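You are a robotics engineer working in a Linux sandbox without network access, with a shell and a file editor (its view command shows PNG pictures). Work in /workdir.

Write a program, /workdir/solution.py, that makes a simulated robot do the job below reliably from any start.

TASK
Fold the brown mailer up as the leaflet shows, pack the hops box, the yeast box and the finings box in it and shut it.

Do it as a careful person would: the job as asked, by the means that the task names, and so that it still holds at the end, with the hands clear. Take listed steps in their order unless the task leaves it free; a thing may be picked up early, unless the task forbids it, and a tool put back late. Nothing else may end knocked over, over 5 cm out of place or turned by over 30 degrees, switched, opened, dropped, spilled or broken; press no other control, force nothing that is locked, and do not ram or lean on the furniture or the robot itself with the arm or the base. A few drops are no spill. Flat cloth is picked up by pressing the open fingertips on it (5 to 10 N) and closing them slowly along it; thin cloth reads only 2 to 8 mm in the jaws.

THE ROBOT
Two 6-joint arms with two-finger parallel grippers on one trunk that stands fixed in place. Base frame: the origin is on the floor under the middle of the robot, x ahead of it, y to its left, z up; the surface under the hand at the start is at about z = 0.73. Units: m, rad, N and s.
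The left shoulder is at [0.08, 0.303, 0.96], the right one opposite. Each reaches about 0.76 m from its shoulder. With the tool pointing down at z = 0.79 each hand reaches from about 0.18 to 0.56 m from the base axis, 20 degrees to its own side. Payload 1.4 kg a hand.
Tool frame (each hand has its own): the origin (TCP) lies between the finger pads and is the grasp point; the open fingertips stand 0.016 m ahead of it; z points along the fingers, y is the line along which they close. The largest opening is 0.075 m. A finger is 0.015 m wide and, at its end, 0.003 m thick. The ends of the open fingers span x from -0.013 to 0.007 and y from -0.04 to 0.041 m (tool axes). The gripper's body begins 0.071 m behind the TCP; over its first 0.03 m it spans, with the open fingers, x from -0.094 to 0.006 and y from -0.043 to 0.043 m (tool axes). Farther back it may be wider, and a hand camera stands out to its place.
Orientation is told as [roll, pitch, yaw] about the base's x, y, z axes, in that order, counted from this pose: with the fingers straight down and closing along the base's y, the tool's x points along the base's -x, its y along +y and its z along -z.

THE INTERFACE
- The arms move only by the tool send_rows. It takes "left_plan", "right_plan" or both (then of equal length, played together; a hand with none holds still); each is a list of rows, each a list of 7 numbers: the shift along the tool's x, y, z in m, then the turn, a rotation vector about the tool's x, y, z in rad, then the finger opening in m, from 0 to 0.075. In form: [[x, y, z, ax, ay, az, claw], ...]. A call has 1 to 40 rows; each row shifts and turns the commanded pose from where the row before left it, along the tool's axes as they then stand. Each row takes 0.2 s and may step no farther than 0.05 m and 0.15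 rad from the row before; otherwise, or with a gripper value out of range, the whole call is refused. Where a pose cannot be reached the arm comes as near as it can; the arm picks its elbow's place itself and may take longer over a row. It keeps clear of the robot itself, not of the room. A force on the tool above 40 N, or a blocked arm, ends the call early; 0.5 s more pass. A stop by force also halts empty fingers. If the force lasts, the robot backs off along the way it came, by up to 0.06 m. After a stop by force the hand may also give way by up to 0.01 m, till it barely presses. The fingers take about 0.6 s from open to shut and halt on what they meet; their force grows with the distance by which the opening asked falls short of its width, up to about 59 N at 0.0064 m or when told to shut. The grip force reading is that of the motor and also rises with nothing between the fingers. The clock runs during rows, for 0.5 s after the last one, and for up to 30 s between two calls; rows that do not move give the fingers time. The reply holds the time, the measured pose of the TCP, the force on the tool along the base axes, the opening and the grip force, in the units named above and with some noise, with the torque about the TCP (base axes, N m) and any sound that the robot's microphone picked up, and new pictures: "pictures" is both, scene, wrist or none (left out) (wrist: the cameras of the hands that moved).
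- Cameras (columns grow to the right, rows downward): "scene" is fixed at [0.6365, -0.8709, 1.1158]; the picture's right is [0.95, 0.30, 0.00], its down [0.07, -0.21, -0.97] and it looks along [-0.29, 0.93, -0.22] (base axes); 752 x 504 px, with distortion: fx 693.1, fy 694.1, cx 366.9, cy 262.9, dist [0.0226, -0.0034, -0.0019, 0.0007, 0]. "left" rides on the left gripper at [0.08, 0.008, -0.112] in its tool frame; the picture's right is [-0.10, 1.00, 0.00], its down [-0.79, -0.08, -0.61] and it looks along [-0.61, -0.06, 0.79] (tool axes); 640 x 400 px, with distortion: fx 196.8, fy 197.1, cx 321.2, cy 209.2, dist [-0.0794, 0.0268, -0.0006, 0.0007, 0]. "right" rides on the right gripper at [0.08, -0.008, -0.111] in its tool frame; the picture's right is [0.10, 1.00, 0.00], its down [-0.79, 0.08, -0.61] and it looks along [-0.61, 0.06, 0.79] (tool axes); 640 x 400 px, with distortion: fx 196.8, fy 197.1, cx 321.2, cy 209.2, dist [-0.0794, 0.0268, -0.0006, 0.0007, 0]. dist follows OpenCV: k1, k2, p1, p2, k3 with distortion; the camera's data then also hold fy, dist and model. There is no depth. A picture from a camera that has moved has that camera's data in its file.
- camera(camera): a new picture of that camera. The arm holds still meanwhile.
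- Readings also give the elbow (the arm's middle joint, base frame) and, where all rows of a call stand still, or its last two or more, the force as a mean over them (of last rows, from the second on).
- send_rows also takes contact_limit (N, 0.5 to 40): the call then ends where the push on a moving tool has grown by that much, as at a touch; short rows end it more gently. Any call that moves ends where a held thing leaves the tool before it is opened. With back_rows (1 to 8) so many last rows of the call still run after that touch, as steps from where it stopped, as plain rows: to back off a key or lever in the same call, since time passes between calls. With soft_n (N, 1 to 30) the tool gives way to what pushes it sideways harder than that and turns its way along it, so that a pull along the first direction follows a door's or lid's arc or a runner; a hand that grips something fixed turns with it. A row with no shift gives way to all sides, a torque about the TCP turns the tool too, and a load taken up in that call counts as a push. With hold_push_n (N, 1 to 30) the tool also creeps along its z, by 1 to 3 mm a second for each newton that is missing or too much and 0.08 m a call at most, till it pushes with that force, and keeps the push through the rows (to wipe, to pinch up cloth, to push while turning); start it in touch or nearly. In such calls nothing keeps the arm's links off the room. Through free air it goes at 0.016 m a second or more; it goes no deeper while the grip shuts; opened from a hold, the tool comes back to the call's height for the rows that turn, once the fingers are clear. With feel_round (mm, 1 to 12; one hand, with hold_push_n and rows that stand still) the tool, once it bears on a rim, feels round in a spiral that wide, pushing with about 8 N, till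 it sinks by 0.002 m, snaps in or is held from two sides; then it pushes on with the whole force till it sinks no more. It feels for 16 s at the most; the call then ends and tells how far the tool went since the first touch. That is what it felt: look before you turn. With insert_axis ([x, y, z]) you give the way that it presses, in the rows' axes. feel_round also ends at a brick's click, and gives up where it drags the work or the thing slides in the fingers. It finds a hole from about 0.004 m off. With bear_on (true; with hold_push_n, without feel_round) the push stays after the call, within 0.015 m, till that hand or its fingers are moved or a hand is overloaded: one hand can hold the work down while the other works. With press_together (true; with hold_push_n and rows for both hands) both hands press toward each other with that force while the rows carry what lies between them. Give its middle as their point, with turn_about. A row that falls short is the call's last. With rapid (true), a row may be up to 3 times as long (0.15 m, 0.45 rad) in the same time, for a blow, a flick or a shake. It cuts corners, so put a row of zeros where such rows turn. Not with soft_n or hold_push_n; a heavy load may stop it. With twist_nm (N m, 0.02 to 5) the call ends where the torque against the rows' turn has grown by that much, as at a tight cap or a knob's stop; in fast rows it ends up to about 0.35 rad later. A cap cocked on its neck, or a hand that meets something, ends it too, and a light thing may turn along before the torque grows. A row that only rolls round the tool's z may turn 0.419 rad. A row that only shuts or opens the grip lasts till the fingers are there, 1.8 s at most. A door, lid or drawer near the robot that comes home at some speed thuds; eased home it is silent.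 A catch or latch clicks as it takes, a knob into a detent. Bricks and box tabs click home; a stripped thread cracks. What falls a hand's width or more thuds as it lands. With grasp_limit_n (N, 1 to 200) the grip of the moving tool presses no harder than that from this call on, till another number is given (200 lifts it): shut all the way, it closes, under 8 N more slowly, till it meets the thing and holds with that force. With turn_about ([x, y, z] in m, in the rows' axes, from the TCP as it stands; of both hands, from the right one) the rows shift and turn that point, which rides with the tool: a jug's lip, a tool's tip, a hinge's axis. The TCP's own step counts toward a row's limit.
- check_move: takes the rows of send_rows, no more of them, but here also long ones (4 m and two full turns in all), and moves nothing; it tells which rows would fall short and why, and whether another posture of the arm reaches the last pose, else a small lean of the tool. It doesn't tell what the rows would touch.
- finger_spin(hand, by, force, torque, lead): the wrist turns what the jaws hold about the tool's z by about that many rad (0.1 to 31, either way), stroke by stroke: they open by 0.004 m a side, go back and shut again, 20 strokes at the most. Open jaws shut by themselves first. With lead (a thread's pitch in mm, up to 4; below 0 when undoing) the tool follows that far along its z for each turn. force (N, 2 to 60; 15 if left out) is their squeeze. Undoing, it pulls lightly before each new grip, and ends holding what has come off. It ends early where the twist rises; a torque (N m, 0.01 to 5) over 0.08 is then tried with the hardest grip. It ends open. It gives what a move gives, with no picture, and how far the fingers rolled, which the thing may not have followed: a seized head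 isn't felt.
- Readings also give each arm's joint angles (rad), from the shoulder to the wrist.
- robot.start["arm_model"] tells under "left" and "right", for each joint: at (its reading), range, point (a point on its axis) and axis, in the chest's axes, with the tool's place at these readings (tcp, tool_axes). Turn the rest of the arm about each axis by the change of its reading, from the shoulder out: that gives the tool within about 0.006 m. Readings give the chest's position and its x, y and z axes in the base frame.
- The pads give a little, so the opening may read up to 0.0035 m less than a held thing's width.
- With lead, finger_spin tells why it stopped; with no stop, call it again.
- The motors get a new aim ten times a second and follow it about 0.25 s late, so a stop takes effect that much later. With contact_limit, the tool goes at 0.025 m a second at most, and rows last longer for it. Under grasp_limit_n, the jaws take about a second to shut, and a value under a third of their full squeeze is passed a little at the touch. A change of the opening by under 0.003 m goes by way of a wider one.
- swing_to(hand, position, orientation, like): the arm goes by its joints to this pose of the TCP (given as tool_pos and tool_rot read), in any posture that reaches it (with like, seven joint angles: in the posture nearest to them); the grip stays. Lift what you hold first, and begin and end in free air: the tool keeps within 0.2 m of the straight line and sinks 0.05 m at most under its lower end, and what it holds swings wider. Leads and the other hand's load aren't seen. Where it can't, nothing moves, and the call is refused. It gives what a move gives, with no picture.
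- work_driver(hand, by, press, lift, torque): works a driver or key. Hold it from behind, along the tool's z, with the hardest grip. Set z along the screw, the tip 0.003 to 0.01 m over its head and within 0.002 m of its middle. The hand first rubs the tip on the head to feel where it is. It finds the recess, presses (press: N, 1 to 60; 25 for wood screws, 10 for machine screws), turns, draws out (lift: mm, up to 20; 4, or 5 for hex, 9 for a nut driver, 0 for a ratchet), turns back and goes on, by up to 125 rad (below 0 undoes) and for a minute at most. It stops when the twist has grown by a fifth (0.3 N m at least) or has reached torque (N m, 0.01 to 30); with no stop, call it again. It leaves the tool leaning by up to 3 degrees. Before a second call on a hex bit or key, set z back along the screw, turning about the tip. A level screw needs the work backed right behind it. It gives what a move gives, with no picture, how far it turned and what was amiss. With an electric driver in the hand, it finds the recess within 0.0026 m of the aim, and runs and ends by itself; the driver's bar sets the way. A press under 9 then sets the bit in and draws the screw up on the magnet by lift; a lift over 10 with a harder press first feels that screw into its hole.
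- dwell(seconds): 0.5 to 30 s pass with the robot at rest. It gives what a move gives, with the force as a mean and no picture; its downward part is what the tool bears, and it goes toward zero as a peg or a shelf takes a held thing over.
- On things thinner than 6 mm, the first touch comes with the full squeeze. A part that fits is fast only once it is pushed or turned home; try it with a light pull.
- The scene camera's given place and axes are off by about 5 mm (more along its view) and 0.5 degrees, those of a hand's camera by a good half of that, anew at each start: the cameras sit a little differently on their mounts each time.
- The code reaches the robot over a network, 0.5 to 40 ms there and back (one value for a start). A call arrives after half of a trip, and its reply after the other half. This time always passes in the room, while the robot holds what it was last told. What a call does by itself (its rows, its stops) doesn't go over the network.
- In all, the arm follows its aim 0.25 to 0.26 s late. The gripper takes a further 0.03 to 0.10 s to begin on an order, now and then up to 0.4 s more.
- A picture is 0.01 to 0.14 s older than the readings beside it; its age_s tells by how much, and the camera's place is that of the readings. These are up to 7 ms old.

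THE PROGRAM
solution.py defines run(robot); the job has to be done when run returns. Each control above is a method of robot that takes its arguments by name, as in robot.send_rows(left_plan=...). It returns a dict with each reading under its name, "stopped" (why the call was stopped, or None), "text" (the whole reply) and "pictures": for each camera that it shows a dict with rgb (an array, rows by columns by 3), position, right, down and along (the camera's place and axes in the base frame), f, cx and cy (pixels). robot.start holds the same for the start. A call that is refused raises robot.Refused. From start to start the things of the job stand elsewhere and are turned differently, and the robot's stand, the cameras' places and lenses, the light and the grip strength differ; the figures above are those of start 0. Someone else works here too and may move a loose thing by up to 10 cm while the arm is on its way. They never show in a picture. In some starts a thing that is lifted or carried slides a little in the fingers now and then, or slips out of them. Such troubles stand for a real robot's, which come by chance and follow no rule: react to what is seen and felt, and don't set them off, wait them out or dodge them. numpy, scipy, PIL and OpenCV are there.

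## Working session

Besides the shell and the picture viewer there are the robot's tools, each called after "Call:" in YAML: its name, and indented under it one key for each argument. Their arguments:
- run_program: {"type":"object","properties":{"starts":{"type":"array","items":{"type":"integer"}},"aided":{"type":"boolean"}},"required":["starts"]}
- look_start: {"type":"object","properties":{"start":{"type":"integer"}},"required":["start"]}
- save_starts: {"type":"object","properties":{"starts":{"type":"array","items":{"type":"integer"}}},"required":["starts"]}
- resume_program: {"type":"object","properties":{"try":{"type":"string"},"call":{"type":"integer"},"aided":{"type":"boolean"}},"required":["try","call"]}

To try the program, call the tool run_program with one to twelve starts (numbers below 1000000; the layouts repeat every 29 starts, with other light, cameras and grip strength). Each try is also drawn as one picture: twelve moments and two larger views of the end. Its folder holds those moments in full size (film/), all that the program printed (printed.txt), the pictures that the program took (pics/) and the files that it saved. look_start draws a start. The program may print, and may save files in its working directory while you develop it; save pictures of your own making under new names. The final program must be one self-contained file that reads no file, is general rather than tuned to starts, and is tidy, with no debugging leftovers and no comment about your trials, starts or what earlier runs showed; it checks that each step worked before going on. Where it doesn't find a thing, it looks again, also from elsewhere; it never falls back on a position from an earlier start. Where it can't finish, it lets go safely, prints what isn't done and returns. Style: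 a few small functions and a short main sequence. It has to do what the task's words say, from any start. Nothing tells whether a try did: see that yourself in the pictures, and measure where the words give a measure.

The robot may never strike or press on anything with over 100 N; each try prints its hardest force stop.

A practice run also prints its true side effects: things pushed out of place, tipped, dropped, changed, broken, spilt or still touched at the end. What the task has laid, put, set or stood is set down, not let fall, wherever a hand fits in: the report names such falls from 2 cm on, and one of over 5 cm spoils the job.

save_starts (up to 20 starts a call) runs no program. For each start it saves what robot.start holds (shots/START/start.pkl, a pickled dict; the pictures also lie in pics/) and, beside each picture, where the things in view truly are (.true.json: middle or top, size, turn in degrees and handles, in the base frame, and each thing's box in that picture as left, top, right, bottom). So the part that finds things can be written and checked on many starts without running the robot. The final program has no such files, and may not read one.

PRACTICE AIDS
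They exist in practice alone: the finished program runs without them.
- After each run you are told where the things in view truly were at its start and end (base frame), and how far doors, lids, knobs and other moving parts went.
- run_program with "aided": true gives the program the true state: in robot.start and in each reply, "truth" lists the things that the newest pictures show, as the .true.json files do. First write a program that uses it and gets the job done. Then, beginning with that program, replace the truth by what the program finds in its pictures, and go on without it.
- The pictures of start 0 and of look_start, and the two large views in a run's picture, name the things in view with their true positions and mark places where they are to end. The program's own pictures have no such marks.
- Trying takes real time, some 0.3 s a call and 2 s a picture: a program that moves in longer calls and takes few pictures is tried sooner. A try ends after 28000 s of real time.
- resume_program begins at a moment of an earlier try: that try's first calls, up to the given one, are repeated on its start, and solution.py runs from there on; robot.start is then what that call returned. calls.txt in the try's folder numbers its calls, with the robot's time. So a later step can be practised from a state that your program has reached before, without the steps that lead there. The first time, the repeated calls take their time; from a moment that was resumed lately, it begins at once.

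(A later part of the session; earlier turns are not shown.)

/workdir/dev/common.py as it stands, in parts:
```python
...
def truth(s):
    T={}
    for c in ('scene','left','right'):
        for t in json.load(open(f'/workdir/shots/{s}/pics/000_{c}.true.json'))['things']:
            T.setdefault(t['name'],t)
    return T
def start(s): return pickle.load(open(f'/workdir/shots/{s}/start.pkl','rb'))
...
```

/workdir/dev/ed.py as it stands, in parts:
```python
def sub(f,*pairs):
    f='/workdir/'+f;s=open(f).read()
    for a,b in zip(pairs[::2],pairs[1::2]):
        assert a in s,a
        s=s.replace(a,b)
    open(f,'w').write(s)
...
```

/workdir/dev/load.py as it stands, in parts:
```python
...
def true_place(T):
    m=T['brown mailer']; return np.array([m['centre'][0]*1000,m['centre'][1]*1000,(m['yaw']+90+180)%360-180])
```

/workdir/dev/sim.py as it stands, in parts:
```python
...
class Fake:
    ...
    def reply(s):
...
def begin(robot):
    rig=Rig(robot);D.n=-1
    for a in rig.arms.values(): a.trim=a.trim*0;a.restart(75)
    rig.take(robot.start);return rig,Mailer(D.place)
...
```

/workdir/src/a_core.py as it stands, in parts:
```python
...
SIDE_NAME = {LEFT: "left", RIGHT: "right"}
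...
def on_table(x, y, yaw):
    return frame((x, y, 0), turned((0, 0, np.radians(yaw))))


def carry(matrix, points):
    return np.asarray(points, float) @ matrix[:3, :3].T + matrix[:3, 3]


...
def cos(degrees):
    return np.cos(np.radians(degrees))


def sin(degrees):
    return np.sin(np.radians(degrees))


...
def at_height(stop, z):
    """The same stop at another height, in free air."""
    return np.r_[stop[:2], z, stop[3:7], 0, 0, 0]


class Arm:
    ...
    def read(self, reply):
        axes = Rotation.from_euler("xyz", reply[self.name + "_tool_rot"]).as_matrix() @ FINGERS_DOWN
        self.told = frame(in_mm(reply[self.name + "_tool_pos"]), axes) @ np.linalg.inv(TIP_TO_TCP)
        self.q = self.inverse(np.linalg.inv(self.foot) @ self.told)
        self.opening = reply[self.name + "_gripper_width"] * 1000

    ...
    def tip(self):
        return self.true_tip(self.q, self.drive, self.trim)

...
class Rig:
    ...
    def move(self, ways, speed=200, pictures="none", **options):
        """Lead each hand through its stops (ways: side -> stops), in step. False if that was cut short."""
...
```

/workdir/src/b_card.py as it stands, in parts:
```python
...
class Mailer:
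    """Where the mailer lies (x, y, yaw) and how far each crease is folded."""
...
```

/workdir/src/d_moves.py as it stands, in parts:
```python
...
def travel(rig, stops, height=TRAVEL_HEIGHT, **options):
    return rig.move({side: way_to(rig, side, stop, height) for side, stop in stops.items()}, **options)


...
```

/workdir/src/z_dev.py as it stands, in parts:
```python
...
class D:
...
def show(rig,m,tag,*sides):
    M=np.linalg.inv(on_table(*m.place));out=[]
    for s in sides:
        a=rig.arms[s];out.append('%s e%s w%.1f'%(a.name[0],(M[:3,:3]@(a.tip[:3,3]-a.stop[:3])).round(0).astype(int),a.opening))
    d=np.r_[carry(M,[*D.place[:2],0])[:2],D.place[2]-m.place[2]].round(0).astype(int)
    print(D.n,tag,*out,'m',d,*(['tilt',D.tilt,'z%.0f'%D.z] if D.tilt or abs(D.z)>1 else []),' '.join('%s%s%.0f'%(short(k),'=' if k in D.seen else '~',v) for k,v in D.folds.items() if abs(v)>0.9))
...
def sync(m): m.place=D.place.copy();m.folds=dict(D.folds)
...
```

```bash
cd /workdir && cat dev/sim.py; cat dev/x6.py dev/shot.py dev/ed.py dev/load.py; cat dev/x5.py
```

```text
"""local replica: python sim.py xN [x y psi] [k=v ...]"""
exec(open('/workdir/dev/load.py').read())
import mujoco,copy
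OPT=dict(mu=0.5,pad=1.0,M=0.7,seed=0,err=0,con=1,start=6)
def prism(poly,z0,z1): return [(u,v,z) for u,v in poly for z in (z0,z1)]
def nm(k): return k if isinstance(k,str) else SIDE_NAME[k[1]][0]+'_'+k[0].replace(' ','')
def f(a): return ' '.join('%.6f'%x for x in np.ravel(a)/1000)
SL=[(0,-5,4,3),(3,-10,7,3.2),(20,-28,7,6),(39,-42,7,11.5),(53,-58,7,16),(61,-90,7,19),(75,-90,7,20)]
def box(lo,hi): return [(x,y,z) for x in (lo[0],hi[0]) for y in (lo[1],hi[1]) for z in (lo[2],hi[2])]
def cyl(x,r,z0,z1): return prism([(x+r*cos(a),r*sin(a)) for a in range(0,360,45)],z0,z1)
def build(place):
    A=[]
    def geom(n,v,extra): A.append('<mesh name="%s" vertex="%s"/>'%(n,f(np.array(v,float))));return '<geom name="%s" type="mesh" mesh="%s" %s/>'%(n,n,extra)
    def panel(k,o):
        par,c,d,poly=PANELS[k];c=np.array([*c,1.5])
        if k[0]=='inner': poly=[p for p in poly if abs(p[1])<243]
        s='<body name="%s" pos="%s">'%(nm(k),f(c-o)) if par else '<body name="base" pos="%s" euler="0 0 %f"><freejoint/>'%(f([*place[:2],1.5]),np.radians(place[2]))
        if par: s+='<joint name="%s" axis="%d %d 0" range="-1.5 3.1" damping="0.0015" armature="2e-5" frictionloss="0.001"/>'%(nm(k),d[1],-d[0])
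        s+=geom(nm(k),np.array(prism(poly,0,3))-c,'density="170" contype="1" conaffinity="7" friction="%f"'%OPT['mu'])
        return s+''.join(panel(j,c) for j in PANELS if PANELS[j][0]==k)+'</body>'
    def arm(s):
        n='L' if s>0 else 'R';W=WRIST_TO_TIP;G='contype="2" conaffinity="5" density="300" '
        J=[((60,300*s,230),(0,0,-s)),((20,0,0),(0,1,0)),((0,0,264),(0,1,0)),((-60,0,245),(0,1,0)),((0,0,74),(-s,0,0)),((0,0,0),(0,0,-s))];x=''
        for i,(p,a) in enumerate(J):
            kp=KP[i];x+='<body pos="%s" gravcomp="1"><inertial pos="0 0 0" mass="0.3" diaginertia="1e-3 1e-3 1e-3"/><joint name="%s%d" axis="%d %d %d" ref="%f" stiffness="%f" damping="%f" armature="%f" frictionloss="%f" solimpfriction="0.99 0.999 0.001"/>'%(f(p),n,i,*a,np.pi/2*(i==4),kp,kp*.08,kp*5e-4,kp*FRICTION_LAG[i])
        x+=geom(n+'body',box((-94,-43,-110),(6,43,-75))+W,G)+geom(n+'motor',cyl(-44,30,-215,-100)+W,G)+geom(n+'cam',box((68,8*s-21,-150),(106,8*s+21,-122))+W,G)+geom(n+'brk',box((-14,-12,-140),(70,12,-130))+W,G)
        for g in (1,-1):
            x+='<body gravcomp="1"><joint name="%sf%d" type="slide" axis="0 %d 0" damping="250" armature="2"/>'%(n,g,g)
            for j,(a,b) in enumerate(((0,3),(2,5),(4,7))):
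                x+=geom(n+('tip','mid','top')[j]+'+-'[g*s<0],np.array([(xx,g*y,-d) for d,x0,x1,t in SL[a:b] for xx in (x0,x1) for y in (0,t)])+W,G+'friction="%f"'%OPT['pad'])
            x+='</body>'
        x+='</body></body>'+geom(n+'j5',box((-100,-30,44),(30,30,106)),G)
        return x+'</body>'*4
    B=panel('base',0)+arm(1)+arm(-1)
    return mujoco.MjModel.from_xml_string('<mujoco><compiler angle="radian"/><option timestep="0.001" integrator="implicitfast" cone="elliptic" impratio="10" noslip_iterations="2"><flag multiccd="enable"/></option><default><geom solref="0.003 1" solimp="0.98 0.999 0.0005"/></default><asset>%s</asset><worldbody><geom name="table" type="plane" size="2 2 1" contype="4" conaffinity="3" friction="0.4"/>%s</worldbody><equality><joint joint1="Lf1" joint2="Lf-1" solref="0.003 1"/><joint joint1="Rf1" joint2="Rf-1" solref="0.003 1"/></equality></mujoco>'%(''.join(A),B))
KP=[300,300,300,20,20,10]
GB=np.concatenate([np.array(lo)+np.array([[i,j,k] for i in (0,.33,.67,1) for j in (0,.5,1) for k in (0,.5,1)])*(np.array(hi)-lo) for lo,hi in (((-88,-52,-88),(15,52,-15)),((-100,-60,-125),(18,45,-68)),((68,-8,-150),(104,25,-120)),((-80,-36,-220),(-8,36,-125)))])
def guard(F):
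    P={s:carry(F[s],GB*(1,s,1)) for s in SIDES};o={}
    for s in SIDES: dx=P[s][:,0]-150;dz=P[s][:,2]-133;o['beam'+'LR'[s<0]]=np.where((dx>0)&(dz>0),np.hypot(dx,dz),np.maximum(dx,dz)).min()
    o['arms']=np.linalg.norm(P[1][:,None]-P[-1],axis=-1).min()-15
    return o
class Fake:
    class Refused(Exception): pass
    def __init__(s,place):
        s.m=m=build(place);s.d=d=mujoco.MjData(m);s.keys=[k for k in PANELS if k!='base'];s.cj=np.array([m.joint(nm(k)).id for k in s.keys]);s.cq=m.jnt_qposadr[s.cj]
        L={'front':190,'back':190,'lid':174,'tuck':166,'front ear':65,'back ear':65,'outer':123,'top':118,'inner':116,'wing':109}
        s.M=np.array([L[k if isinstance(k,str) else k[0]] for k in s.keys])*OPT['M']/1000;s.peak=np.zeros(len(s.cj));s.ref=s.peak.copy();s.creep=s.peak.copy()
        s.k={};s.aq={};s.fq={};s.cmd={};s.w={1:75,-1:75};s.lim={1:59,-1:59};s.tq={};rng=np.random.default_rng(int(OPT['seed']));s.off={}
        for h in SIDES:
            a=s.k[h]=Arm.__new__(Arm);a.side=h;a.foot=frame((60,300*h,230));n='LR'[h<0];s.off[h]=frame(rng.normal(size=3)*OPT['err']*(1,1,.4))
            s.aq[h]=[m.joint(n+str(i)).qposadr[0] for i in range(6)];s.fq[h]=[m.joint(n+'f%d'%g) for g in (1,-1)]
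            s.cmd[h]=hand_frame([340,260*h,180,0,0,0]);s.tq[h]=d.qpos[s.aq[h]]=m.qpos_spring[s.aq[h]]=s.ik(h,s.cmd[h])
            for j in s.fq[h]: d.qpos[j.qposadr[0]]=.0375
        s.touch={};s.worst={};s.film=[];s.latched=set();s.sound='';s.steps(.1);s.start=s.reply()
    def preset(s,folds,peaks={}):
        for k,a in folds.items():
            i=s.keys.index(k);s.d.qpos[s.cq[i]]=np.radians(min(a,90) if k in ('front','back') and ('front ear',1) in folds else a);s.ref[i]=np.radians(a);s.peak[i]=np.radians(peaks.get(k,min(175,a/.55+12)))
        s.steps(.5)
    def ik(s,h,T): return s.k[h].inverse(np.linalg.inv(s.k[h].foot)@s.off[h]@T)
    def steps(s,T,goal=None):
        m,d=s.m,s.d;n=int(round(T/.01));q0=dict(s.tq)
        for i in range(n):
            for h in SIDES:
                if goal and h in goal: s.tq[h]=q0[h]+(goal[h]-q0[h])*(i+1)/n
                m.qpos_spring[s.aq[h]]=s.tq[h];w=sum(d.qpos[j.qposadr[0]] for j in s.fq[h])*1000
                F=np.clip((s.w[h]-w)*9 if s.w[h]>0 else -w*20,-s.lim[h],59);v=sum(d.qvel[j.dofadr[0]] for j in s.fq[h])
                for j in s.fq[h]: d.qfrc_applied[j.dofadr[0]]=F;m.dof_damping[j.dofadr[0]]=max(300,abs(F)/.06)
            a=d.qpos[s.cq];s.peak=np.maximum(s.peak,abs(a));rg=np.maximum(.21,.45*s.peak+.115);s.ref=np.clip(s.ref,a-rg,a+rg)
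            e=.1*(a-s.ref)-s.creep;s.creep+=np.where(e*(a-s.ref-s.creep)>0,e,0)*.01/5
            m.jnt_stiffness[s.cj]=s.M/rg;m.qpos_spring[s.cq]=s.ref+s.creep
            for h in SIDES:
                I=[s.keys.index((k,h)) for k in ('outer','top','inner')]
                if h not in s.latched and abs(a[I[0]]-1.571)<.12 and a[I[1]]+a[I[2]]>3.08 and abs(a[I[1]]-1.571)<.5: s.latched.add(h);s.sound='click'
                if h in s.latched: m.jnt_stiffness[s.cj[I]]=3;m.qpos_spring[s.cq[I]]=np.pi/2
            mujoco.mj_step(m,d,10)
            if i%5==0:
                c6=np.zeros(6);now={}
                for k in range(d.ncon):
                    g=sorted(m.geom(x).name for x in d.contact.geom[k])
                    if g[0][0] in 'LR' or 'table' not in g: mujoco.mj_contactForce(m,d,k,c6);now[':'.join(g)]=now.get(':'.join(g),0)+c6[0]
                for k,v in now.items(): s.touch[k]=max(s.touch.get(k,0),v)
        s.film.append((D.n+1,d.qpos.copy()))
    def reply(s):
        m,d=s.m,s.d;r=dict(t=d.time,stopped=None,pictures={})
        for h in SIDES:
            T=np.linalg.inv(s.off[h])@s.k[h].foot@s.k[h].forward(d.qpos[s.aq[h]])@TIP_TO_TCP;n=SIDE_NAME[h]
            r.update({n+'_tool_pos':(T[:3,3]+(0,0,730))/1000,n+'_tool_rot':Rotation.from_matrix(T[:3,:3]@FINGERS_DOWN).as_euler('xyz'),n+'_gripper_width':sum(d.qpos[j.qposadr[0]] for j in s.fq[h]),n+'_ft_force':np.zeros(3),n+'_finger_force':0})
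        b=d.body('base');R=b.xmat.reshape(3,3);inv={v:k for k,v in TN.items()}
        r['truth']=[dict(name='brown mailer',centre=b.xpos+(0,0,.73),yaw=np.degrees(np.arctan2(R[1,0],R[0,0]))-90,tilt=round(np.degrees(np.arccos(min(1,R[2,2])))))]+[dict(name=inv[k],now=np.degrees(d.qpos[q])) for k,q in zip(s.keys,s.cq)]
        t=['%s %.0f'%kv for kv in s.touch.items() if kv[1]>.3 and OPT['con'] and not (kv[0] in getattr(s,'old',{}) and kv[1]>5 and abs(s.old[kv[0]]-kv[1])<4)]+['!%s %.0f'%kv for kv in s.worst.items() if kv[1]<10]
        r['text']=', '.join(t)+('\nsound: '+s.sound if s.sound else '');s.old=s.touch;s.touch={};s.worst={};s.sound='';return r
    def go(s,T,goal):
        g=guard(s.cmd)
        for h,q in goal.items(): e=np.minimum(q-JOINT_LOW,JOINT_HIGH-q);g['%sJ%d'%('LR'[h<0],e.argmin()+1)]=e.min()*100
        for k,v in g.items(): s.worst[k]=min(s.worst.get(k,99),v)
        s.steps(T,goal)
    def send_rows(s,left_plan=None,right_plan=None,grasp_limit_n=None,**kw):
        P={h:p for h,p in ((1,left_plan),(-1,right_plan)) if p}
        for i in range(len(next(iter(P.values())))):
            for h,p in P.items():
                r=np.array(p[i]);assert np.linalg.norm(r[:3])<=.05 and np.linalg.norm(r[3:6])<=.15,r
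                s.cmd[h]=s.cmd[h]@TIP_TO_TCP@nudge(np.r_[r[:3]*1000,r[3:6]])@np.linalg.inv(TIP_TO_TCP);s.w[h]=r[6]*1000
                if grasp_limit_n: s.lim[h]=min(59,grasp_limit_n)
            s.go(.2,{h:s.ik(h,s.cmd[h]) for h in P})
        s.steps(.5);return s.reply()
    def swing_to(s,hand,position,orientation):
        h=1 if hand=='left' else -1;s.cmd[h]=frame(in_mm(position),Rotation.from_euler('xyz',orientation).as_matrix()@FINGERS_DOWN)@np.linalg.inv(TIP_TO_TCP)
        s.go(1.,{h:s.ik(h,s.cmd[h])});s.steps(.4);return s.reply()
    def dwell(s,seconds): s.steps(seconds);return s.reply()
    def draw(s,q,az,el,sc=0.85,size=(400,330)):
        m=s.m;d=mujoco.MjData(m);d.qpos[:]=q;mujoco.mj_kinematics(m,d);view=np.array([cos(el)*cos(az),cos(el)*sin(az),-sin(el)]);rt=np.array([sin(az),-cos(az),0]);dn=np.cross(view,rt)
        Z=np.full(size[::-1],1e9);im=np.full((*size[::-1],3),235,np.uint8);C=np.array([rt,dn,view]).T;ctr=np.r_[q[:2]*1000,80]
        for g in range(1,m.ngeom):
            i=m.geom_dataid[g];V=m.mesh_vert[m.mesh_vertadr[i]:][:m.mesh_vertnum[i]];Fa=m.mesh_face[m.mesh_faceadr[i]:][:m.mesh_facenum[i]]
            P=((V@d.geom_xmat[g].reshape(3,3).T+d.geom_xpos[g])*1000-ctr)@C*sc+(size[0]/2,size[1]/2,0);n=m.geom(g).name
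            col=np.array((90,110,200) if n[0]=='L' else (90,180,110) if n[0]=='R' else (240,120,90) if 'ear' in n else (235,200,90) if 'inner' in n or 'tuck' in n else (215,165,110))
            for t in P[Fa]:
                nn=np.cross(t[1]-t[0],t[2]-t[0]);nn/=np.linalg.norm(nn)+1e-12
                lo=np.maximum(t[:,:2].min(0).astype(int),0);hi=np.minimum(t[:,:2].max(0).astype(int)+2,size)
                if nn[2]>-.02 or (hi<=lo).any(): continue
                mk=np.zeros((hi-lo)[::-1],np.uint8);cv2.fillConvexPoly(mk,np.int32((t[:,:2]-lo)*16),1,shift=4);y,x=np.nonzero(mk);x=x+lo[0];y=y+lo[1]
                z=np.clip(t[0,2]-((x-t[0,0])*nn[0]+(y-t[0,1])*nn[1])/nn[2],t[:,2].min(),t[:,2].max());k=z<Z[y,x];Z[y[k],x[k]]=z[k];im[y[k],x[k]]=col*(.62+.38*nn@[.45,-.7,-.55])
        return im
    def shots(s,calls,views=((30,30),),per=1,cols=4,name='a.png'):
        ims=[]
        for c in calls:
            fr=[q for n,q in s.film if n==c]
            for j in np.linspace(0,len(fr)-1,per+1)[1:].astype(int):
                for v in views: im=s.draw(fr[j],*v);cv2.putText(im,str(c),(4,16),0,.6,(0,0,0),1);ims.append(im)
        save(name,tile(ims,cols))
exec(compile(open('/workdir/src/z_dev.py').read(),'z_dev','exec'))
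LOCAL=True
def begin(robot):
    rig=Rig(robot);D.n=-1
    for a in rig.arms.values(): a.trim=a.trim*0;a.restart(75)
    rig.take(robot.start);return rig,Mailer(D.place)
if __name__=='__main__':
    for a in sys.argv[2:]:
        if '=' in a: k,v=a.split('=');OPT[k]=eval(v)
    nums=[float(a) for a in sys.argv[2:] if '=' not in a];START=OPT['start']
    exec(compile(open('/workdir/dev/%s.py'%sys.argv[1]).read(),sys.argv[1],'exec'))
    robot=Fake(nums or (385,0,0));t0=time.time()
    try: trial(robot)
    except Exception: traceback.print_exc(limit=-2)
    print('sim %.0f s in %.0f s'%(robot.d.time,time.time()-t0))
    pickle.dump(robot.film,open('/workdir/cache/film.pkl','wb'))
def trial(robot):
    rig,m=begin(robot);D.m=m;s=1
    lift_edge(rig,s,across(m,s,192,87,pitch=-35),61,m.stop(-s,185,100,3,-20,0,-30,40,0,(0,0,-16)),48);show(rig,m,'free');sync(m)
    peg=lambda a,v,r=142,lean=-50:m.stop(s,61.4+r*cos(a)+5*sin(a),v,1.5+r*sin(a)-3*cos(a),0,lean,-10)
    H=m.stop(-s,0,210,3,-70,0,-15,75,0,(0,0,-18))
    travel(rig,{s:at_height(peg(0,160),8),-s:at_height(H,10)},60)
    rig.move({s:[at_height(peg(0,156),4)],-s:[H]},speed=40)
    rig.move({s:[at_height(peg(0,135),4)]},speed=40);show(rig,m,'under',s)
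    for a,v,l in ((6,120,-50),(15,105,-50),(30,100,-50),(50,100,-50),(70,100,-45),(90,95,-40),(110,85,-35),(130,75,-30),(150,70,-20),(170,70,-10),(179,70,-10)):
        rig.move({s:[peg(a,v,lean=l)]},speed=120)
        if a in (15,50,90,130,179): show(rig,m,'a%d'%a,s)
    rig.wait(8)
    rig.move({s:[peg(a,v,lean=l) for a,v,l in ((150,70,-20),(130,75,-30),(110,85,-35),(90,95,-40),(80,130,-40))]},pictures='both');show(rig,m,'free',s)
from sim import *
r=Fake((385,0,0));r.film=pickle.load(open('/workdir/cache/film.pkl','rb'));r.shots(*[eval(a) for a in sys.argv[1:]])
def sub(f,*pairs):
    f='/workdir/'+f;s=open(f).read()
    for a,b in zip(pairs[::2],pairs[1::2]):
        assert a in s,a
        s=s.replace(a,b)
    open(f,'w').write(s)
def func(f,name,new):
    "replace a top-level def/class"
    import re
    f='/workdir/'+f;s=open(f).read();m=re.search(r'^(def|class) %s\b.*?(?=^\S|\Z)'%name,s,re.S|re.M)
    s=s[:m.start()]+(new.strip()+'\n\n\n' if new else '')+s[m.end():] if m else s.rstrip()+'\n\n\n'+new.strip()
    open(f,'w').write(s.rstrip()+'\n')
import glob,pickle,time,sys,os
os.environ.setdefault('OMP_NUM_THREADS','1');os.environ.setdefault('OPENBLAS_NUM_THREADS','1')
for _f in sorted(glob.glob('/workdir/src/[a-y]_*.py')): exec(compile(open(_f).read(),_f,'exec'))
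np.set_printoptions(precision=2,suppress=True,linewidth=220)
from common import truth,start,save,tile
def true_place(T):
    m=T['brown mailer']; return np.array([m['centre'][0]*1000,m['centre'][1]*1000,(m['yaw']+90+180)%360-180])
import re,copy
def trial(robot):
    rig,m=begin(robot);rng=np.random.default_rng(0);out=[]
    for a in rig.arms.values(): a.trim=a.trim*0
    def ask(ways):
        plans={}
        for s,w in ways.items():
            a=copy.deepcopy(rig.arms[s]);plans[a.name+'_plan']=[a.row(np.array(x,float)) for x in w]
        try: t=robot.check_move(**plans)['text']
        except Exception as e: t='EXC '+str(e)
        out.append((ways,t))
    rig.swing(1,np.array([380,200,150,0,0,0,75.]));rig.swing(-1,np.array([340,-500,200,0,0,0,75.]))
    while len(out)<140:
        p=[rng.uniform(-20,330),rng.uniform(0,110),rng.uniform(-120,50),rng.uniform(-40,35),rng.uniform(-50,10),rng.choice([0,75])]
        if min(rig.arms[1].room(np.r_[x,p]) for x in (390,300,240))>0.05: ask({1:[[x,*p] for x in np.arange(390,115,-7)]})
    rig.swing(-1,np.array([380,-200,150,0,0,0,75.]))
    while len(out)<340:
        p=[[rng.uniform(320,440),0,rng.uniform(0,90),s*rng.uniform(-100,40),s*rng.uniform(-35,25),rng.uniform(-35,5),rng.choice([0,75])] for s in SIDES]
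        W={s:[[q[0],s*y,*q[2:]] for y in np.arange(170,-25,-5)] for s,q in zip(SIDES,p)}
        if min(rig.arms[s].room(np.array(W[s][k])) for s in SIDES for k in (0,30))>0.05: ask(W)
    pickle.dump(out,open('out.pkl','wb'));print(out[0][1]);print(out[-1][1])
```

View /workdir/start0/pics/000_scene.png

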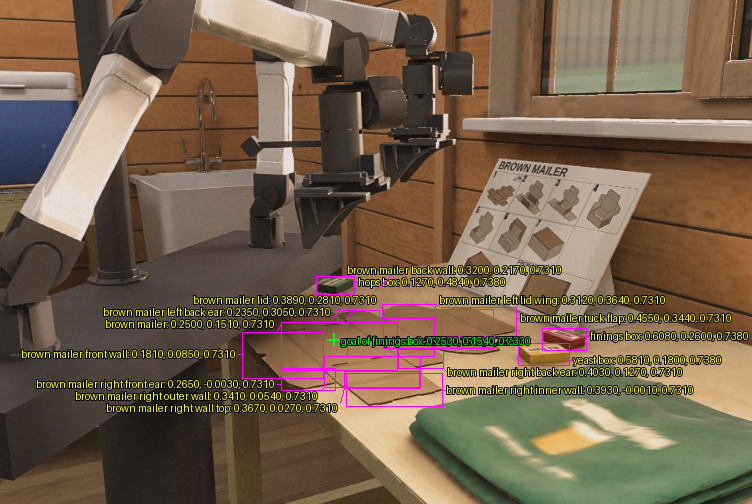

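```bash
cd /workdir && ls v runs shots/6 shots/6/pics; cat shots/6/pics/*scene*.true.json | head -c 5000
```

```text
runs:
003_start8
004_start6
005_start6
006_start6
007_start6
008_start6
009_start6
010_start6
011_start6
012_start6
013_start4
013_start9
014_start122
014_start151
014_start35
014_start6
014_start64
014_start93
015_start6
016_start6
017_start6
018_start6
019_start6

shots/6:
pics
start.pkl

shots/6/pics:
000_left.json
000_left.png
000_left.true.json
000_right.json
000_right.png
000_right.true.json
000_scene.json
000_scene.png
000_scene.true.json

v:
a.png
b.png
{"time_s": 0.0, "things": [{"name": "brown mailer", "centre": [0.391, -0.047, 0.731], "size": [0.196, 0.123, 0.003], "yaw": -92.0, "tilt": 0, "foot_top_z": [0.73, 0.733], "box": [327, 318, 453, 389]}, {"name": "hops box", "centre": [0.602, 0.195, 0.738], "size": [0.074, 0.048, 0.017], "yaw": -26.0, "tilt": 0, "foot_top_z": [0.73, 0.747], "box": [102, 397, 191, 454]}, {"name": "brown mailer inside", "top": [0.395, -0.047, 0.733], "size": [0.152, 0.096], "yaw": -92.0}, {"name": "yeast box", "centre": [0.543, -0.317, 0.738], "size": [0.064, 0.044, 0.016], "yaw": -75.0, "tilt": 0, "foot_top_z": [0.73, 0.746], "box": [316, 265, 344, 285]}, {"name": "finings box", "centre": [0.689, -0.358, 0.738], "size": [0.056, 0.038, 0.016], "yaw": -34.0, "tilt": 0, "foot_top_z": [0.73, 0.746], "box": [236, 254, 273, 273]}, {"name": "brown mailer right inner wall", "centre": [0.383, -0.255, 0.731], "handles": [[0.382, -0.281, 0.731]], "moves": "turns", "axis": [-1.0, 0.04, 0.0], "pivot": [0.384, -0.221, 0.731], "now": 0.0, "shut_open": [90.0, 0.0], "box": [379, 287, 459, 307]}, {"name": "brown mailer right wall top", "centre": [0.385, -0.218, 0.731], "moves": "turns", "axis": [-1.0, 0.04, 0.0], "pivot": [0.385, -0.214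, 0.731], "now": 0.0, "shut_open": [90.0, 0.0], "box": [379, 300, 457, 308]}, {"name": "brown mailer right front ear", "centre": [0.292, -0.166, 0.731], "handles": [[0.295, -0.188, 0.731]], "moves": "turns", "axis": [-1.0, 0.04, 0.0], "pivot": [0.291, -0.138, 0.731], "now": -0.0, "shut_open": [90.0, 0.0], "box": [455, 312, 502, 330]}, {"name": "brown mailer right outer wall", "centre": [0.386, -0.18, 0.731], "moves": "turns", "axis": [-1.0, 0.04, 0.0], "pivot": [0.387, -0.145, 0.731], "now": 0.0, "shut_open": [90.0, 0.0], "box": [366, 302, 459, 326]}, {"name": "brown mailer left front ear", "centre": [0.301, 0.079, 0.731], "handles": [[0.306, 0.101, 0.731]], "moves": "turns", "axis": [1.0, -0.04, 0.0], "pivot": [0.298, 0.052, 0.731], "now": -0.0, "shut_open": [90.0, 0.0], "box": [430, 388, 495, 420]}, {"name": "brown mailer right back ear", "centre": [0.481, -0.173, 0.731], "handles": [[0.476, -0.195, 0.731]], "moves": "turns", "axis": [-1.0, 0.04, 0.0], "pivot": [0.484, -0.146, 0.731], "now": 0.0, "shut_open": [90.0, 0.0], "box": [320, 302, 371, 319]}, {"name": "brown mailer front wall", "centre": [0.295, -0.043, 0.731], "moves": "turns", "axis": [0.04, 1.0, 0.0], "pivot": [0.33, -0.045, 0.731], "now": 0.0, "shut_open": [90.0, 0.0], "box": [434, 326, 504, 396]}, {"name": "brown mailer left outer wall", "centre": [0.396, 0.086, 0.731], "moves": "turns", "axis": [1.0, -0.04, 0.0], "pivot": [0.395, 0.051, 0.731], "now": 0.0, "shut_open": [90.0, 0.0], "box": [307, 378, 434, 422]}, {"name": "brown mailer left wall top", "centre": [0.398, 0.124, 0.731], "moves": "turns", "axis": [1.0, -0.04, 0.0], "pivot": [0.398, 0.12, 0.731], "now": 0.0, "shut_open": [90.0, 0.0], "box": [310, 406, 422, 422]}, {"name": "brown mailer left inner wall", "centre": [0.399, 0.161, 0.731], "handles":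 [[0.4, 0.187, 0.731]], "moves": "turns", "axis": [1.0, -0.04, 0.0], "pivot": [0.398, 0.127, 0.731], "now": 0.0, "shut_open": [90.0, 0.0], "box": [291, 409, 421, 460]}, {"name": "brown mailer back wall", "centre": [0.487, -0.051, 0.731], "moves": "turns", "axis": [-0.04, -1.0, 0.0], "pivot": [0.453, -0.049, 0.731], "now": -0.0, "shut_open": [90.0, 0.0], "box": [271, 314, 365, 378]}]}
```

View /workdir/shots/6/pics/000_right.png

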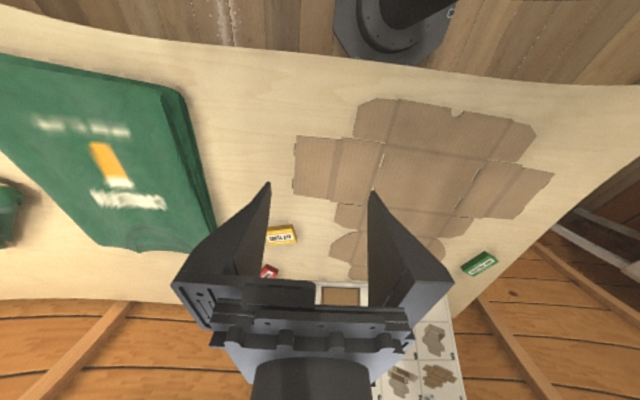

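View /workdir/shots/6/pics/000_scene.png

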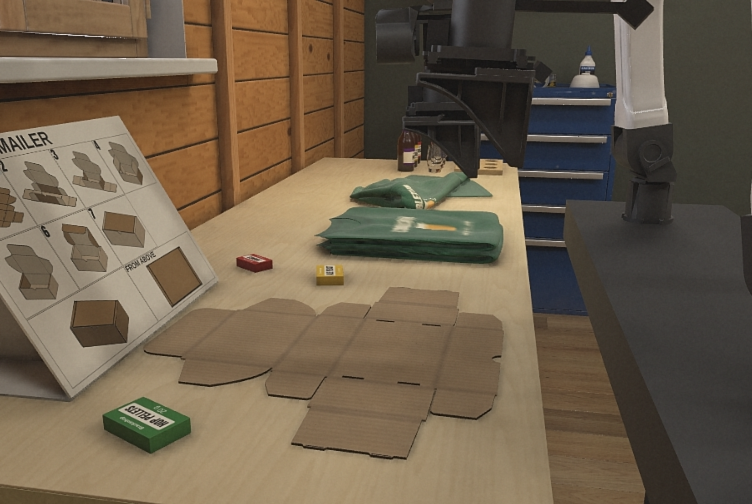

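```bash
cd /workdir/dev && cat common.py && python - <<'E'
exec(open('load.py').read())
for s in range(29):
    T=truth(s)
    p=true_place(T)
    o=[]
    for n in ('hops box','yeast box','finings box'):
        if n in T: o.append('%s(%d,%d,%d)'%(n[0],T[n]['centre'][0]*1000,T[n]['centre'][1]*1000,T[n]['yaw']))
    c=start(s)['pictures']['scene']['position']
    print(s,p.round(0),*o,'cam',np.round(c,2))
print([n for n in T])
E
```

```text
import json,pickle,numpy as np,cv2
def truth(s):
    T={}
    for c in ('scene','left','right'):
        for t in json.load(open(f'/workdir/shots/{s}/pics/000_{c}.true.json'))['things']:
            T.setdefault(t['name'],t)
    return T
def start(s): return pickle.load(open(f'/workdir/shots/{s}/start.pkl','rb'))
def save(name,rgb): cv2.imwrite('/workdir/v/'+name,np.ascontiguousarray(rgb[...,::-1]) if rgb.ndim==3 else rgb)
def tile(ims,n):
    h=max(i.shape[0] for i in ims);w=max(i.shape[1] for i in ims)
    out=np.zeros((h*((len(ims)+n-1)//n),w*n,3),np.uint8)
    for k,i in enumerate(ims): out[k//n*h:k//n*h+i.shape[0],k%n*w:k%n*w+i.shape[1]]=i
    return out
from scipy.spatial.transform import Rotation as Rot
np.set_printoptions(precision=4,suppress=True,linewidth=200)
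def camR(p): return np.array([p['right'],p['down'],p['along']]).T
def K(p): return np.array([[p['f'],0,p['cx']],[0,p['fy'],p['cy']],[0,0,1.]])
def proj(p,X,R=None,t=None):
    R=camR(p) if R is None else R; t=np.array(p['position']) if t is None else t
    c=(X-t)@R; z=np.maximum(c[...,2],1e-4); x=c[...,0]/z; y=c[...,1]/z; r=x*x+y*y; k1,k2,p1,p2,k3=p['dist']
    g=1+k1*r+k2*r*r
    return np.stack([p['f']*(x*g+2*p1*x*y+p2*(r+2*x*x))+p['cx'],p['fy']*(y*g+p1*(r+2*y*y)+2*p2*x*y)+p['cy']],-1)
def frame(T):
    m=T['brown mailer']; return np.array([*m['centre'][:2],0.73]),Rot.from_euler('z',m['yaw']+90,degrees=True).as_matrix()
def ortho(p,o,M,sc=2,U=(-150,330),V=(-260,260),z=3,R=None,t=None):
    u=np.arange(U[1],U[0],-1/sc);v=np.arange(V[1],V[0],-1/sc); uu,vv=np.meshgrid(u,v,indexing='ij')
    X=o+np.stack([uu,vv,np.full_like(uu,z)],-1)@M.T/1000
    q=proj(p,X,R,t).astype(np.float32)
    return cv2.remap(p['rgb'],q[...,0],q[...,1],cv2.INTER_CUBIC)
0 [250. 151.  43.] h(127,484,-101) y(581,180,-151) f(608,260,143) cam [ 0.64 -0.87  1.12]
1 [332. 103.  12.] h(454,350,-173) y(476,-269,-1) f(588,-86,-41) cam [ 0.24 -0.76  1.1 ]
2 [292. -99.   1.] h(547,131,-159) y(400,-400,80) f(492,-338,8) cam [0.26 0.68 1.18]
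3 [ 289. -109.   -1.] h(313,207,43) y(392,-338,120) f(542,-362,-2) cam [0.04 0.66 1.24]
4 [370. -76. -13.] h(610,166,-99) y(548,-344,30) f(657,-340,70) cam [0.09 0.65 1.14]
5 [296.  29.  18.] h(517,295,72) y(530,-118,-79) f(500,-267,-28) cam [0.03 0.73 1.3 ]
6 [391. -47.  -2.] h(602,195,-26) y(543,-317,-75) f(689,-358,-34) cam [0.28 0.75 1.09]
7 [271.  78. -17.] h(536,238,110) y(359,-182,131) f(529,-187,133) cam [0.24 0.8  1.19]
8 [375.  93. -13.] h(570,333,29) y(612,-258,-173) f(519,-243,17) cam [0.23 0.91 1.08]
9 [363. -63.  21.] h(462,183,34) y(580,-319,45) f(652,-216,-134) cam [0.21 0.7  1.17]
10 [286. -19.   6.] h(386,268,-63) y(475,-240,-142) f(560,-261,-74) cam [0.23 0.84 1.06]
11 [310.  47. -20.] h(500,299,162) y(363,-189,-36) f(585,-190,-137) cam [0.17 0.82 1.12]
12 [265. -25. -17.] h(497,172,-174) y(539,-261,59) f(267,-353,-37) cam [ 0.02 -0.82  1.25]
13 [347. 104.  13.] h(530,355,111) y(409,-230,51) f(592,-108,67) cam [ 0.15 -0.72  1.16]
14 [ 316. -143.  -17.] h(542,56,16) y(487,-420,142) f(612,-379,-79) cam [-0.1  -1.17  1.36]
15 [344.  44.  18.] h(604,332,-137) y(472,-242,169) f(670,-268,4) cam [0.19 0.87 1.17]
16 [286.   6.   9.] h(452,269,-162) y(462,-242,7) f(622,-308,-123) cam [0.09 0.74 1.13]
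17 [393.  -4. -36.] h(641,252,26) y(520,-299,-11) f(686,-301,-73) cam [0.14 0.74 1.25]
18 [307.  51. -34.] h(506,319,-167) y(494,-239,30) f(596,-255,-122) cam [ 0.17 -0.79  1.09]
19 [405.  13.  14.] h(624,228,-27) y(401,-290,101) f(580,-292,-12) cam [ 0.13 -0.8   1.08]
20 [292. -24.   1.] h(591,236,113) y(693,-249,-30) f(398,-224,97) cam [0.3  0.82 1.22]
21 [257.  35.   4.] h(352,336,18) y(490,-248,159) f(546,-92,88) cam [ 0.07 -0.27  2.02]
22 [355. -37.  25.] h(389,232,-90) y(677,-275,59) f(557,-277,79) cam [ 0.2  -0.95  1.09]
23 [294.  -9.  -3.] h(487,198,-59) y(401,-272,-122) f(499,-273,-12) cam [ 0.06 -0.74  1.24]
24 [315.  10.  12.] h(442,306,-169) y(528,-139,-176) f(664,-235,180) cam [ 0.06 -1.11  1.2 ]
25 [327. -71. -13.] h(598,168,-180) y(416,-310,50) f(575,-309,-86) cam [ 0.16 -0.83  1.25]
26 [257. -61.   0.] h(479,191,154) y(428,-315,-104) f(525,-294,127) cam [0.12 0.7  1.2 ]
27 [282. -68.   3.] h(493,188,73) y(421,-290,-52) f(535,-259,-158) cam [0.07 1.02 1.32]
28 [299.  46.   6.] h(534,337,8) y(512,-163,92) f(636,-174,-158) cam [0.07 0.87 1.12]
['brown mailer', 'hops box', 'brown mailer inside', 'yeast box', 'finings box', 'brown mailer right wall top', 'brown mailer right inner wall', 'brown mailer right outer wall', 'brown mailer right front ear', 'brown mailer left outer wall', 'brown mailer right back ear', 'brown mailer left wall top', 'brown mailer left back ear', 'brown mailer left inner wall', 'brown mailer left front ear', 'brown mailer back wall']
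```

```bash
cd /workdir
cat > src/e_fold.py <<'E'


# ---------------------------------------------------------------- folding

def slide(rig, mailer, place):
    """Drag the blank to a place, under the fingertips of both hands."""
    def stop(side, at, z, down=0):
        return Mailer(at).stop(side, 30, 135, z, -50, 0, -15, push=(0, 0, -down))

    travel(rig, {side: stop(side, mailer.place, 14) for side in SIDES})
    rig.move({side: [stop(side, mailer.place, 3, 6)] for side in SIDES}, speed=40)
    rig.move({side: [stop(side, at, 3, 6) for at in np.linspace(mailer.place, place, 5)] for side in SIDES}, speed=70)
    show(rig, mailer, "slid", *SIDES)
    rig.move({side: [stop(side, place, 30)] for side in SIDES})


def start_lid(rig, mailer, side, angle=70, inward=4):
    """Lift the lid by friction on the side edge of its tuck flap, till the back crease keeps it off the table."""
    def stop(turn, v, opening, inward=0, down=0, z=1.5):
        return mailer.stop(side, 61.4 + 212 * cos(turn), v, z + 212 * sin(turn), 0, -14, -30, opening, 1,
                           (0, -inward, -down))

    hold = mailer.stop(-side, 25, 60, 3, -70, 0, -25, 50, push=(0, 0, -20))
    travel(rig, {side: stop(0, 90, 65, z=10), -side: at_height(hold, 12)}, 60)
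    rig.move({side: [stop(0, 90, 65, 0, 3)], -side: [hold]}, speed=30)
    rig.move({side: [stop(0, 83, 50, inward, 3)] * 2})
    show(rig, mailer, "met %s" % rig.reply[SIDE_NAME[side] + "_ft_force"], side, -side)
    rig.move({side: [stop(turn, 83, 50, inward, -1) for turn in np.linspace(0, angle / 2, 5)]}, speed=120)
    show(rig, mailer, "half", side)
    rig.move({side: [stop(turn, 83, 50, inward, -1) for turn in np.linspace(angle / 2, angle, 5)]}, speed=120)
    show(rig, mailer, "lifted %s" % rig.reply[SIDE_NAME[-side] + "_ft_force"], side)
    rig.move({side: [stop(angle, 100, 65)]})
    rig.move({-side: [at_height(hold, 40)]})
E
cat > dev/x7.py <<'E'
def trial(robot):
    rig,m=begin(robot);D.m=m
    slide(rig,m,(320,0,0));print(D.place);sync(m)
    start_lid(rig,m,1);show(rig,m,'free');print(D.place)
E
cd dev && python sim.py x7 391 -47 -2 && python shot.py "[4,8,10,12]" "((50,25),)" 1 4
```

```text
   #2 Ltip+:l_outer 7, Ltip-:l_outer 5, Rtip-:r_outer 6, Rtip+:r_outer 9
   #3 Ltip-:l_outer 15, Rtip-:r_outer 17
3 slid l e[ 8 -4  1] w-0.0 r e[ 9 -4  1] w-0.1 m [-55  38   1] 
   #4 Ltip-:l_outer 3, Rtip-:r_outer 5
[337.2  -7.   -0.6]
   #6 Rtip+:base 36, Ltip+:table 7
7 met [0. 0. 0.] l e[-2  8  0] w50.3 r e[-5 -3  2] w49.7 m [0 0 0] 
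   #8 Ltip+:tuck 3
8 half l e[ 3 -4  3] w50.1 m [ 4  2 -2] BA=30 LI=10 TU=1
   #9 Rtip+:base 31, Ltip+:tuck 11, Rtip-:base 10, Ltip-:tuck 7
9 lifted [0. 0. 0.] l e[ 1 -9  4] w50.0 m [ 5  2 -2] BA=25
   #10 Rtip-:base 5, Rtip+:base 26
11 free m [ 4  2 -2] BA=19 LI=-1
[341.5  -5.3  -2.5]
sim 20 s in 7 sTraceback (most recent call last):
  File "/workdir/dev/shot.py", line 2, in <module>
    r=Fake((385,0,0));r.film=pickle.load(open('/workdir/cache/film.pkl','rb'));r.shots(*[eval(a) for a in sys.argv[1:]])
                                                                               ~~~~~~~^^^^^^^^^^^^^^^^^^^^^^^^^^^^^^^^^^
  File "/workdir/dev/sim.py", line 130, in shots
    for v in views: im=s.draw(fr[j],*v);cv2.putText(im,str(c),(4,16),0,.6,(0,0,0),1);ims.append(im)
                              ~~^^^
IndexError: list index out of range
```

```bash
cd /workdir/dev && python - <<'E'
from ed import *
sub('src/e_fold.py','0, -14, -30, opening, 1,','0, -14, -30 - turn / 2, opening, 1,')
sub('dev/sim.py',"fr=[q for n,q in s.film if n==c]","fr=[q for n,q in s.film if n==c] or [s.film[-1][1]]")
E
python sim.py x7 391 -47 -2 | tail -8 && python shot.py "[3,7,8,9]" "((50,25),)" 1 4; cd ..; ./mk x7
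```

```text
8 half l e[ 2 -5  4] w50.1 m [ 4  2 -2] BA=30 LI=9 TU=1
   #9 Rtip+:base 33, Rtip-:base 6, Ltip-:tuck 3
9 lifted [0. 0. 0.] l e[ 0 -2  1] w50.3 m [ 5  3 -2] BA=68 LI=7 TU=-4
   #10 Ltip+:tuck 2
   #11 Rtip+:base 24
11 free m [ 9  2 -2] tilt 21 z22 BA=22 LI=-1
[346.5  -5.3  -2.9]
sim 20 s in 7 s
```

View /workdir/v/a.png

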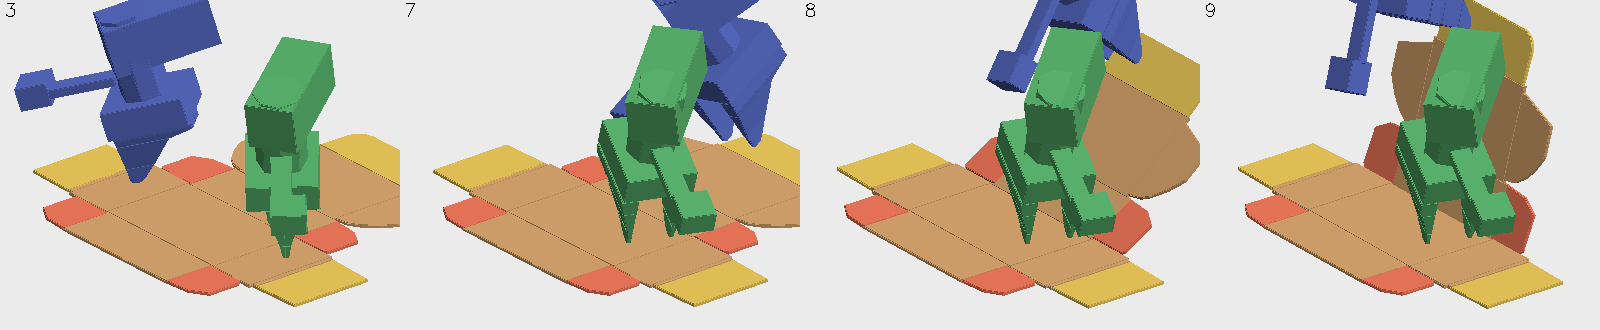

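Call:
run_program:
  starts: [6]
  aided: true

```text
start 6: the program ran to its end; ended at 22 s after 13 calls; force stops 0; side effects: none; picture: runs/020_start6/film.png
truly, at the start (base frame, m): brown mailer middle [0.391, -0.047, 0.731], turned -92.0 degrees; hops box middle [0.602, 0.195, 0.738], turned -26.0 degrees; brown mailer inside top [0.395, -0.047, 0.733], turned -92.0 degrees; yeast box middle [0.543, -0.317, 0.738], turned -75.0 degrees; finings box middle [0.689, -0.358, 0.738], turned -34.0 degrees; brown mailer right inner wall middle [0.383, -0.255, 0.731], turned to 0.0 degrees (shut 90.0, open 0.0); brown mailer right wall top middle [0.385, -0.218, 0.731], turned to 0.0 degrees (shut 90.0, open 0.0); brown mailer right front ear middle [0.292, -0.166, 0.731], turned to -0.0 degrees (shut 90.0, open 0.0); brown mailer right outer wall middle [0.386, -0.18, 0.731], turned to 0.0 degrees (shut 90.0, open 0.0); brown mailer left front ear middle [0.301, 0.079, 0.731], turned to -0.0 degrees (shut 90.0, open 0.0); brown mailer right back ear middle [0.481, -0.173, 0.731], turned to 0.0 degrees (shut 90.0, open 0.0); brown mailer front wall middle [0.295, -0.043, 0.731], turned to 0.0 degrees (shut 90.0, open 0.0); brown mailer left outer wall middle [0.396, 0.086, 0.731], turned to 0.0 degrees (shut 90.0, open 0.0); brown mailer left wall top middle [0.398, 0.124, 0.731], turned to 0.0 degrees (shut 90.0, open 0.0); brown mailer left inner wall middle [0.399, 0.161, 0.731], turned to 0.0 degrees (shut 90.0, open 0.0); brown mailer back wall middle [0.487, -0.051, 0.731], turned to -0.0 degrees (shut 90.0, open 0.0)
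truly, at the end (base frame, m): brown mailer middle [0.349, -0.015, 0.731], turned -91.0 degrees; hops box middle [0.602, 0.195, 0.738], turned -26.0 degrees; brown mailer inside top [0.353, -0.015, 0.733], turned -91.0 degrees; yeast box middle [0.543, -0.317, 0.738], turned -75.0 degrees; finings box middle [0.689, -0.358, 0.738], turned -34.0 degrees; brown mailer right outer wall middle [0.347, -0.148, 0.732], turned to 0.1 degrees (shut 90.0, open 0.0); brown mailer right back ear middle [0.441, -0.138, 0.732], turned to 0.0 degrees (shut 90.0, open 0.0); brown mailer back wall middle [0.445, -0.016, 0.731], turned to -0.0 degrees (shut 90.0, open 0.0); brown mailer right wall top middle [0.346, -0.185, 0.732], turned to 0.3 degrees (shut 90.0, open 0.0); brown mailer right front ear middle [0.252, -0.136, 0.732], turned to 0.0 degrees (shut 90.0, open 0.0); brown mailer front wall middle [0.253, -0.013, 0.732], turned to 0.1 degrees (shut 90.0, open 0.0); brown mailer right inner wall middle [0.346, -0.223, 0.732], turned to -0.0 degrees (shut 90.0, open 0.0); brown mailer right lid wing middle [0.538, -0.13, 0.732], turned to 0.0 degrees (shut 90.0, open 0.0); brown mailer lid middle [0.539, -0.017, 0.732], turned to 0.2 degrees (shut 90.0, open 0.0); brown mailer left outer wall middle [0.35, 0.118, 0.732], turned to 0.0 degrees (shut 90.0, open 0.0); brown mailer left back ear middle [0.445, 0.107, 0.732], turned to 0.0 degrees (shut 90.0, open 0.0)
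truly, parts that move: brown mailer right inner wall turns from 90 (shut) to 0 (open) degrees: 0 at the start, 0 to 0 on the way, -0 at the end; brown mailer right wall top turns from 90 (shut) to 0 (open) degrees: 0 at the start, 0 to 0.3 on the way, 0.3 at the end; brown mailer right front ear turns from 90 (shut) to 0 (open) degrees: -0 at the start, -0 to -0 on the way, 0 at the end; brown mailer right outer wall turns from 90 (shut) to 0 (open) degrees: 0 at the start, 0 to 0.1 on the way, 0.1 at the end; brown mailer left front ear turns from 90 (shut) to 0 (open) degrees: -0 at the start, -0 to -0 on the way, 0 at the end; brown mailer right back ear turns from 90 (shut) to 0 (open) degrees: 0 at the start, 0 to 0 on the way, 0 at the end; brown mailer front wall turns from 90 (shut) to 0 (open) degrees: 0 at the start, 0 to 0.1 on the way, 0.1 at the end; brown mailer left outer wall turns from 90 (shut) to 0 (open) degrees: 0 at the start, 0 to 0 on the way, 0 at the end
5 slid l e[ 9 -3  1] w0.0 r e[11 -6  1] w0.0 m [-42  30   2] 
[349. -14.  -1.]
9 met [-13.0, 9.0, 9.1] l e[-5  2 -1] w50.3 r e[-9 -6 -4] w50.0 m [0 0 0] 
10 half l e[  0 -13   3] w50.3 m [0 0 0] 
11 lifted [-3.8, -2.2, 28.1] l e[ -1 -12   5] w50.3 m [0 0 0] 
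13 free m [ 0 -1  0] 
[349. -15.  -1.]
```

```bash
cd /workdir && cat > dev/x8.py <<'E'
def trial(robot):
    rig,m=begin(robot);D.m=m;side=1
    def drag(place,down,op,pitch,speed):
        st=lambda s,at,z,d=0:Mailer(at).stop(s,30,135,z,-50,0,pitch,op,push=(0,0,-d))
        travel(rig,{s:st(s,m.place,14) for s in SIDES},30);p0=m.place.copy()
        rig.move({s:[st(s,m.place,3,down)] for s in SIDES},speed=40);f=[rig.reply[SIDE_NAME[s]+'_ft_force'][2] for s in SIDES];t0=sum(a.tip[:3,3] for a in rig.arms.values())/2
        rig.move({s:[st(s,at,3,down) for at in np.linspace(m.place,place,3)] for s in SIDES},speed=speed);t1=sum(a.tip[:3,3] for a in rig.arms.values())/2
        rig.move({s:[st(s,place,60)] for s in SIDES},pictures='scene');sync(m);print('drag',down,op,pitch,speed,'want',place-p0,'hands',t1-t0,'z',t0[2].round(1),'got',m.place-p0,f)
    drag((330,0,0),12,0,-15,70);drag((380,-40,0),12,40,0,70);drag((330,0,0),6,40,0,70);drag((380,-40,0),20,0,-15,70);drag((300,0,0),12,0,0,140)
    hold=m.stop(-side,25,60,3,-70,0,-25,50,push=(0,0,-20))
    travel(rig,{-side:at_height(hold,12)},60);rig.move({-side:[hold]},speed=30)
    for pitch,lean,inward,down in ((-30,-14,4,3),(-30,-14,7,3),(-20,-14,4,3),(-20,-14,7,3),(-30,-8,5,3),(-30,-22,5,3),(-20,-22,5,3),(-30,-14,5,8),(-38,-14,5,3)):
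        stop=lambda turn,v,opening,inward=0,down=0,z=1:m.stop(side,61.4+212*cos(turn),v,z+212*sin(turn),0,lean,pitch-turn/2,opening,1,(0,-inward,-down))
        o=[]
        def note(): a=rig.arms[side];o.append('%s %.0f/%.0f'%((carry(np.linalg.inv(on_table(*m.place)),carry(a.tip,(0,a.opening/2,0)))-(273,83,0))[1:],D.folds['back'],D.folds['lid']))
        travel(rig,{side:stop(0,90,65,z=10)},20)
        rig.move({side:[stop(0,90,65,0,down)]},speed=30);note()
        rig.move({side:[stop(0,83,50,inward,down)]*2},pictures='wrist' if inward==4 else 'none');note()
        rig.move({side:[stop(0,83,50,inward,d) for d in np.arange(down,-3.1,-1)]});note()
        rig.move({side:[stop(t,83,50,inward,-2) for t in (.5,1,2,4,8)]},speed=60,pictures='scene');note()
        rig.move({side:[stop(1,83,50,inward),stop(1,100,65,z=10)]})
        print(pitch,lean,inward,down,*o)
E
./mk x8
```

```text
(no output)
```

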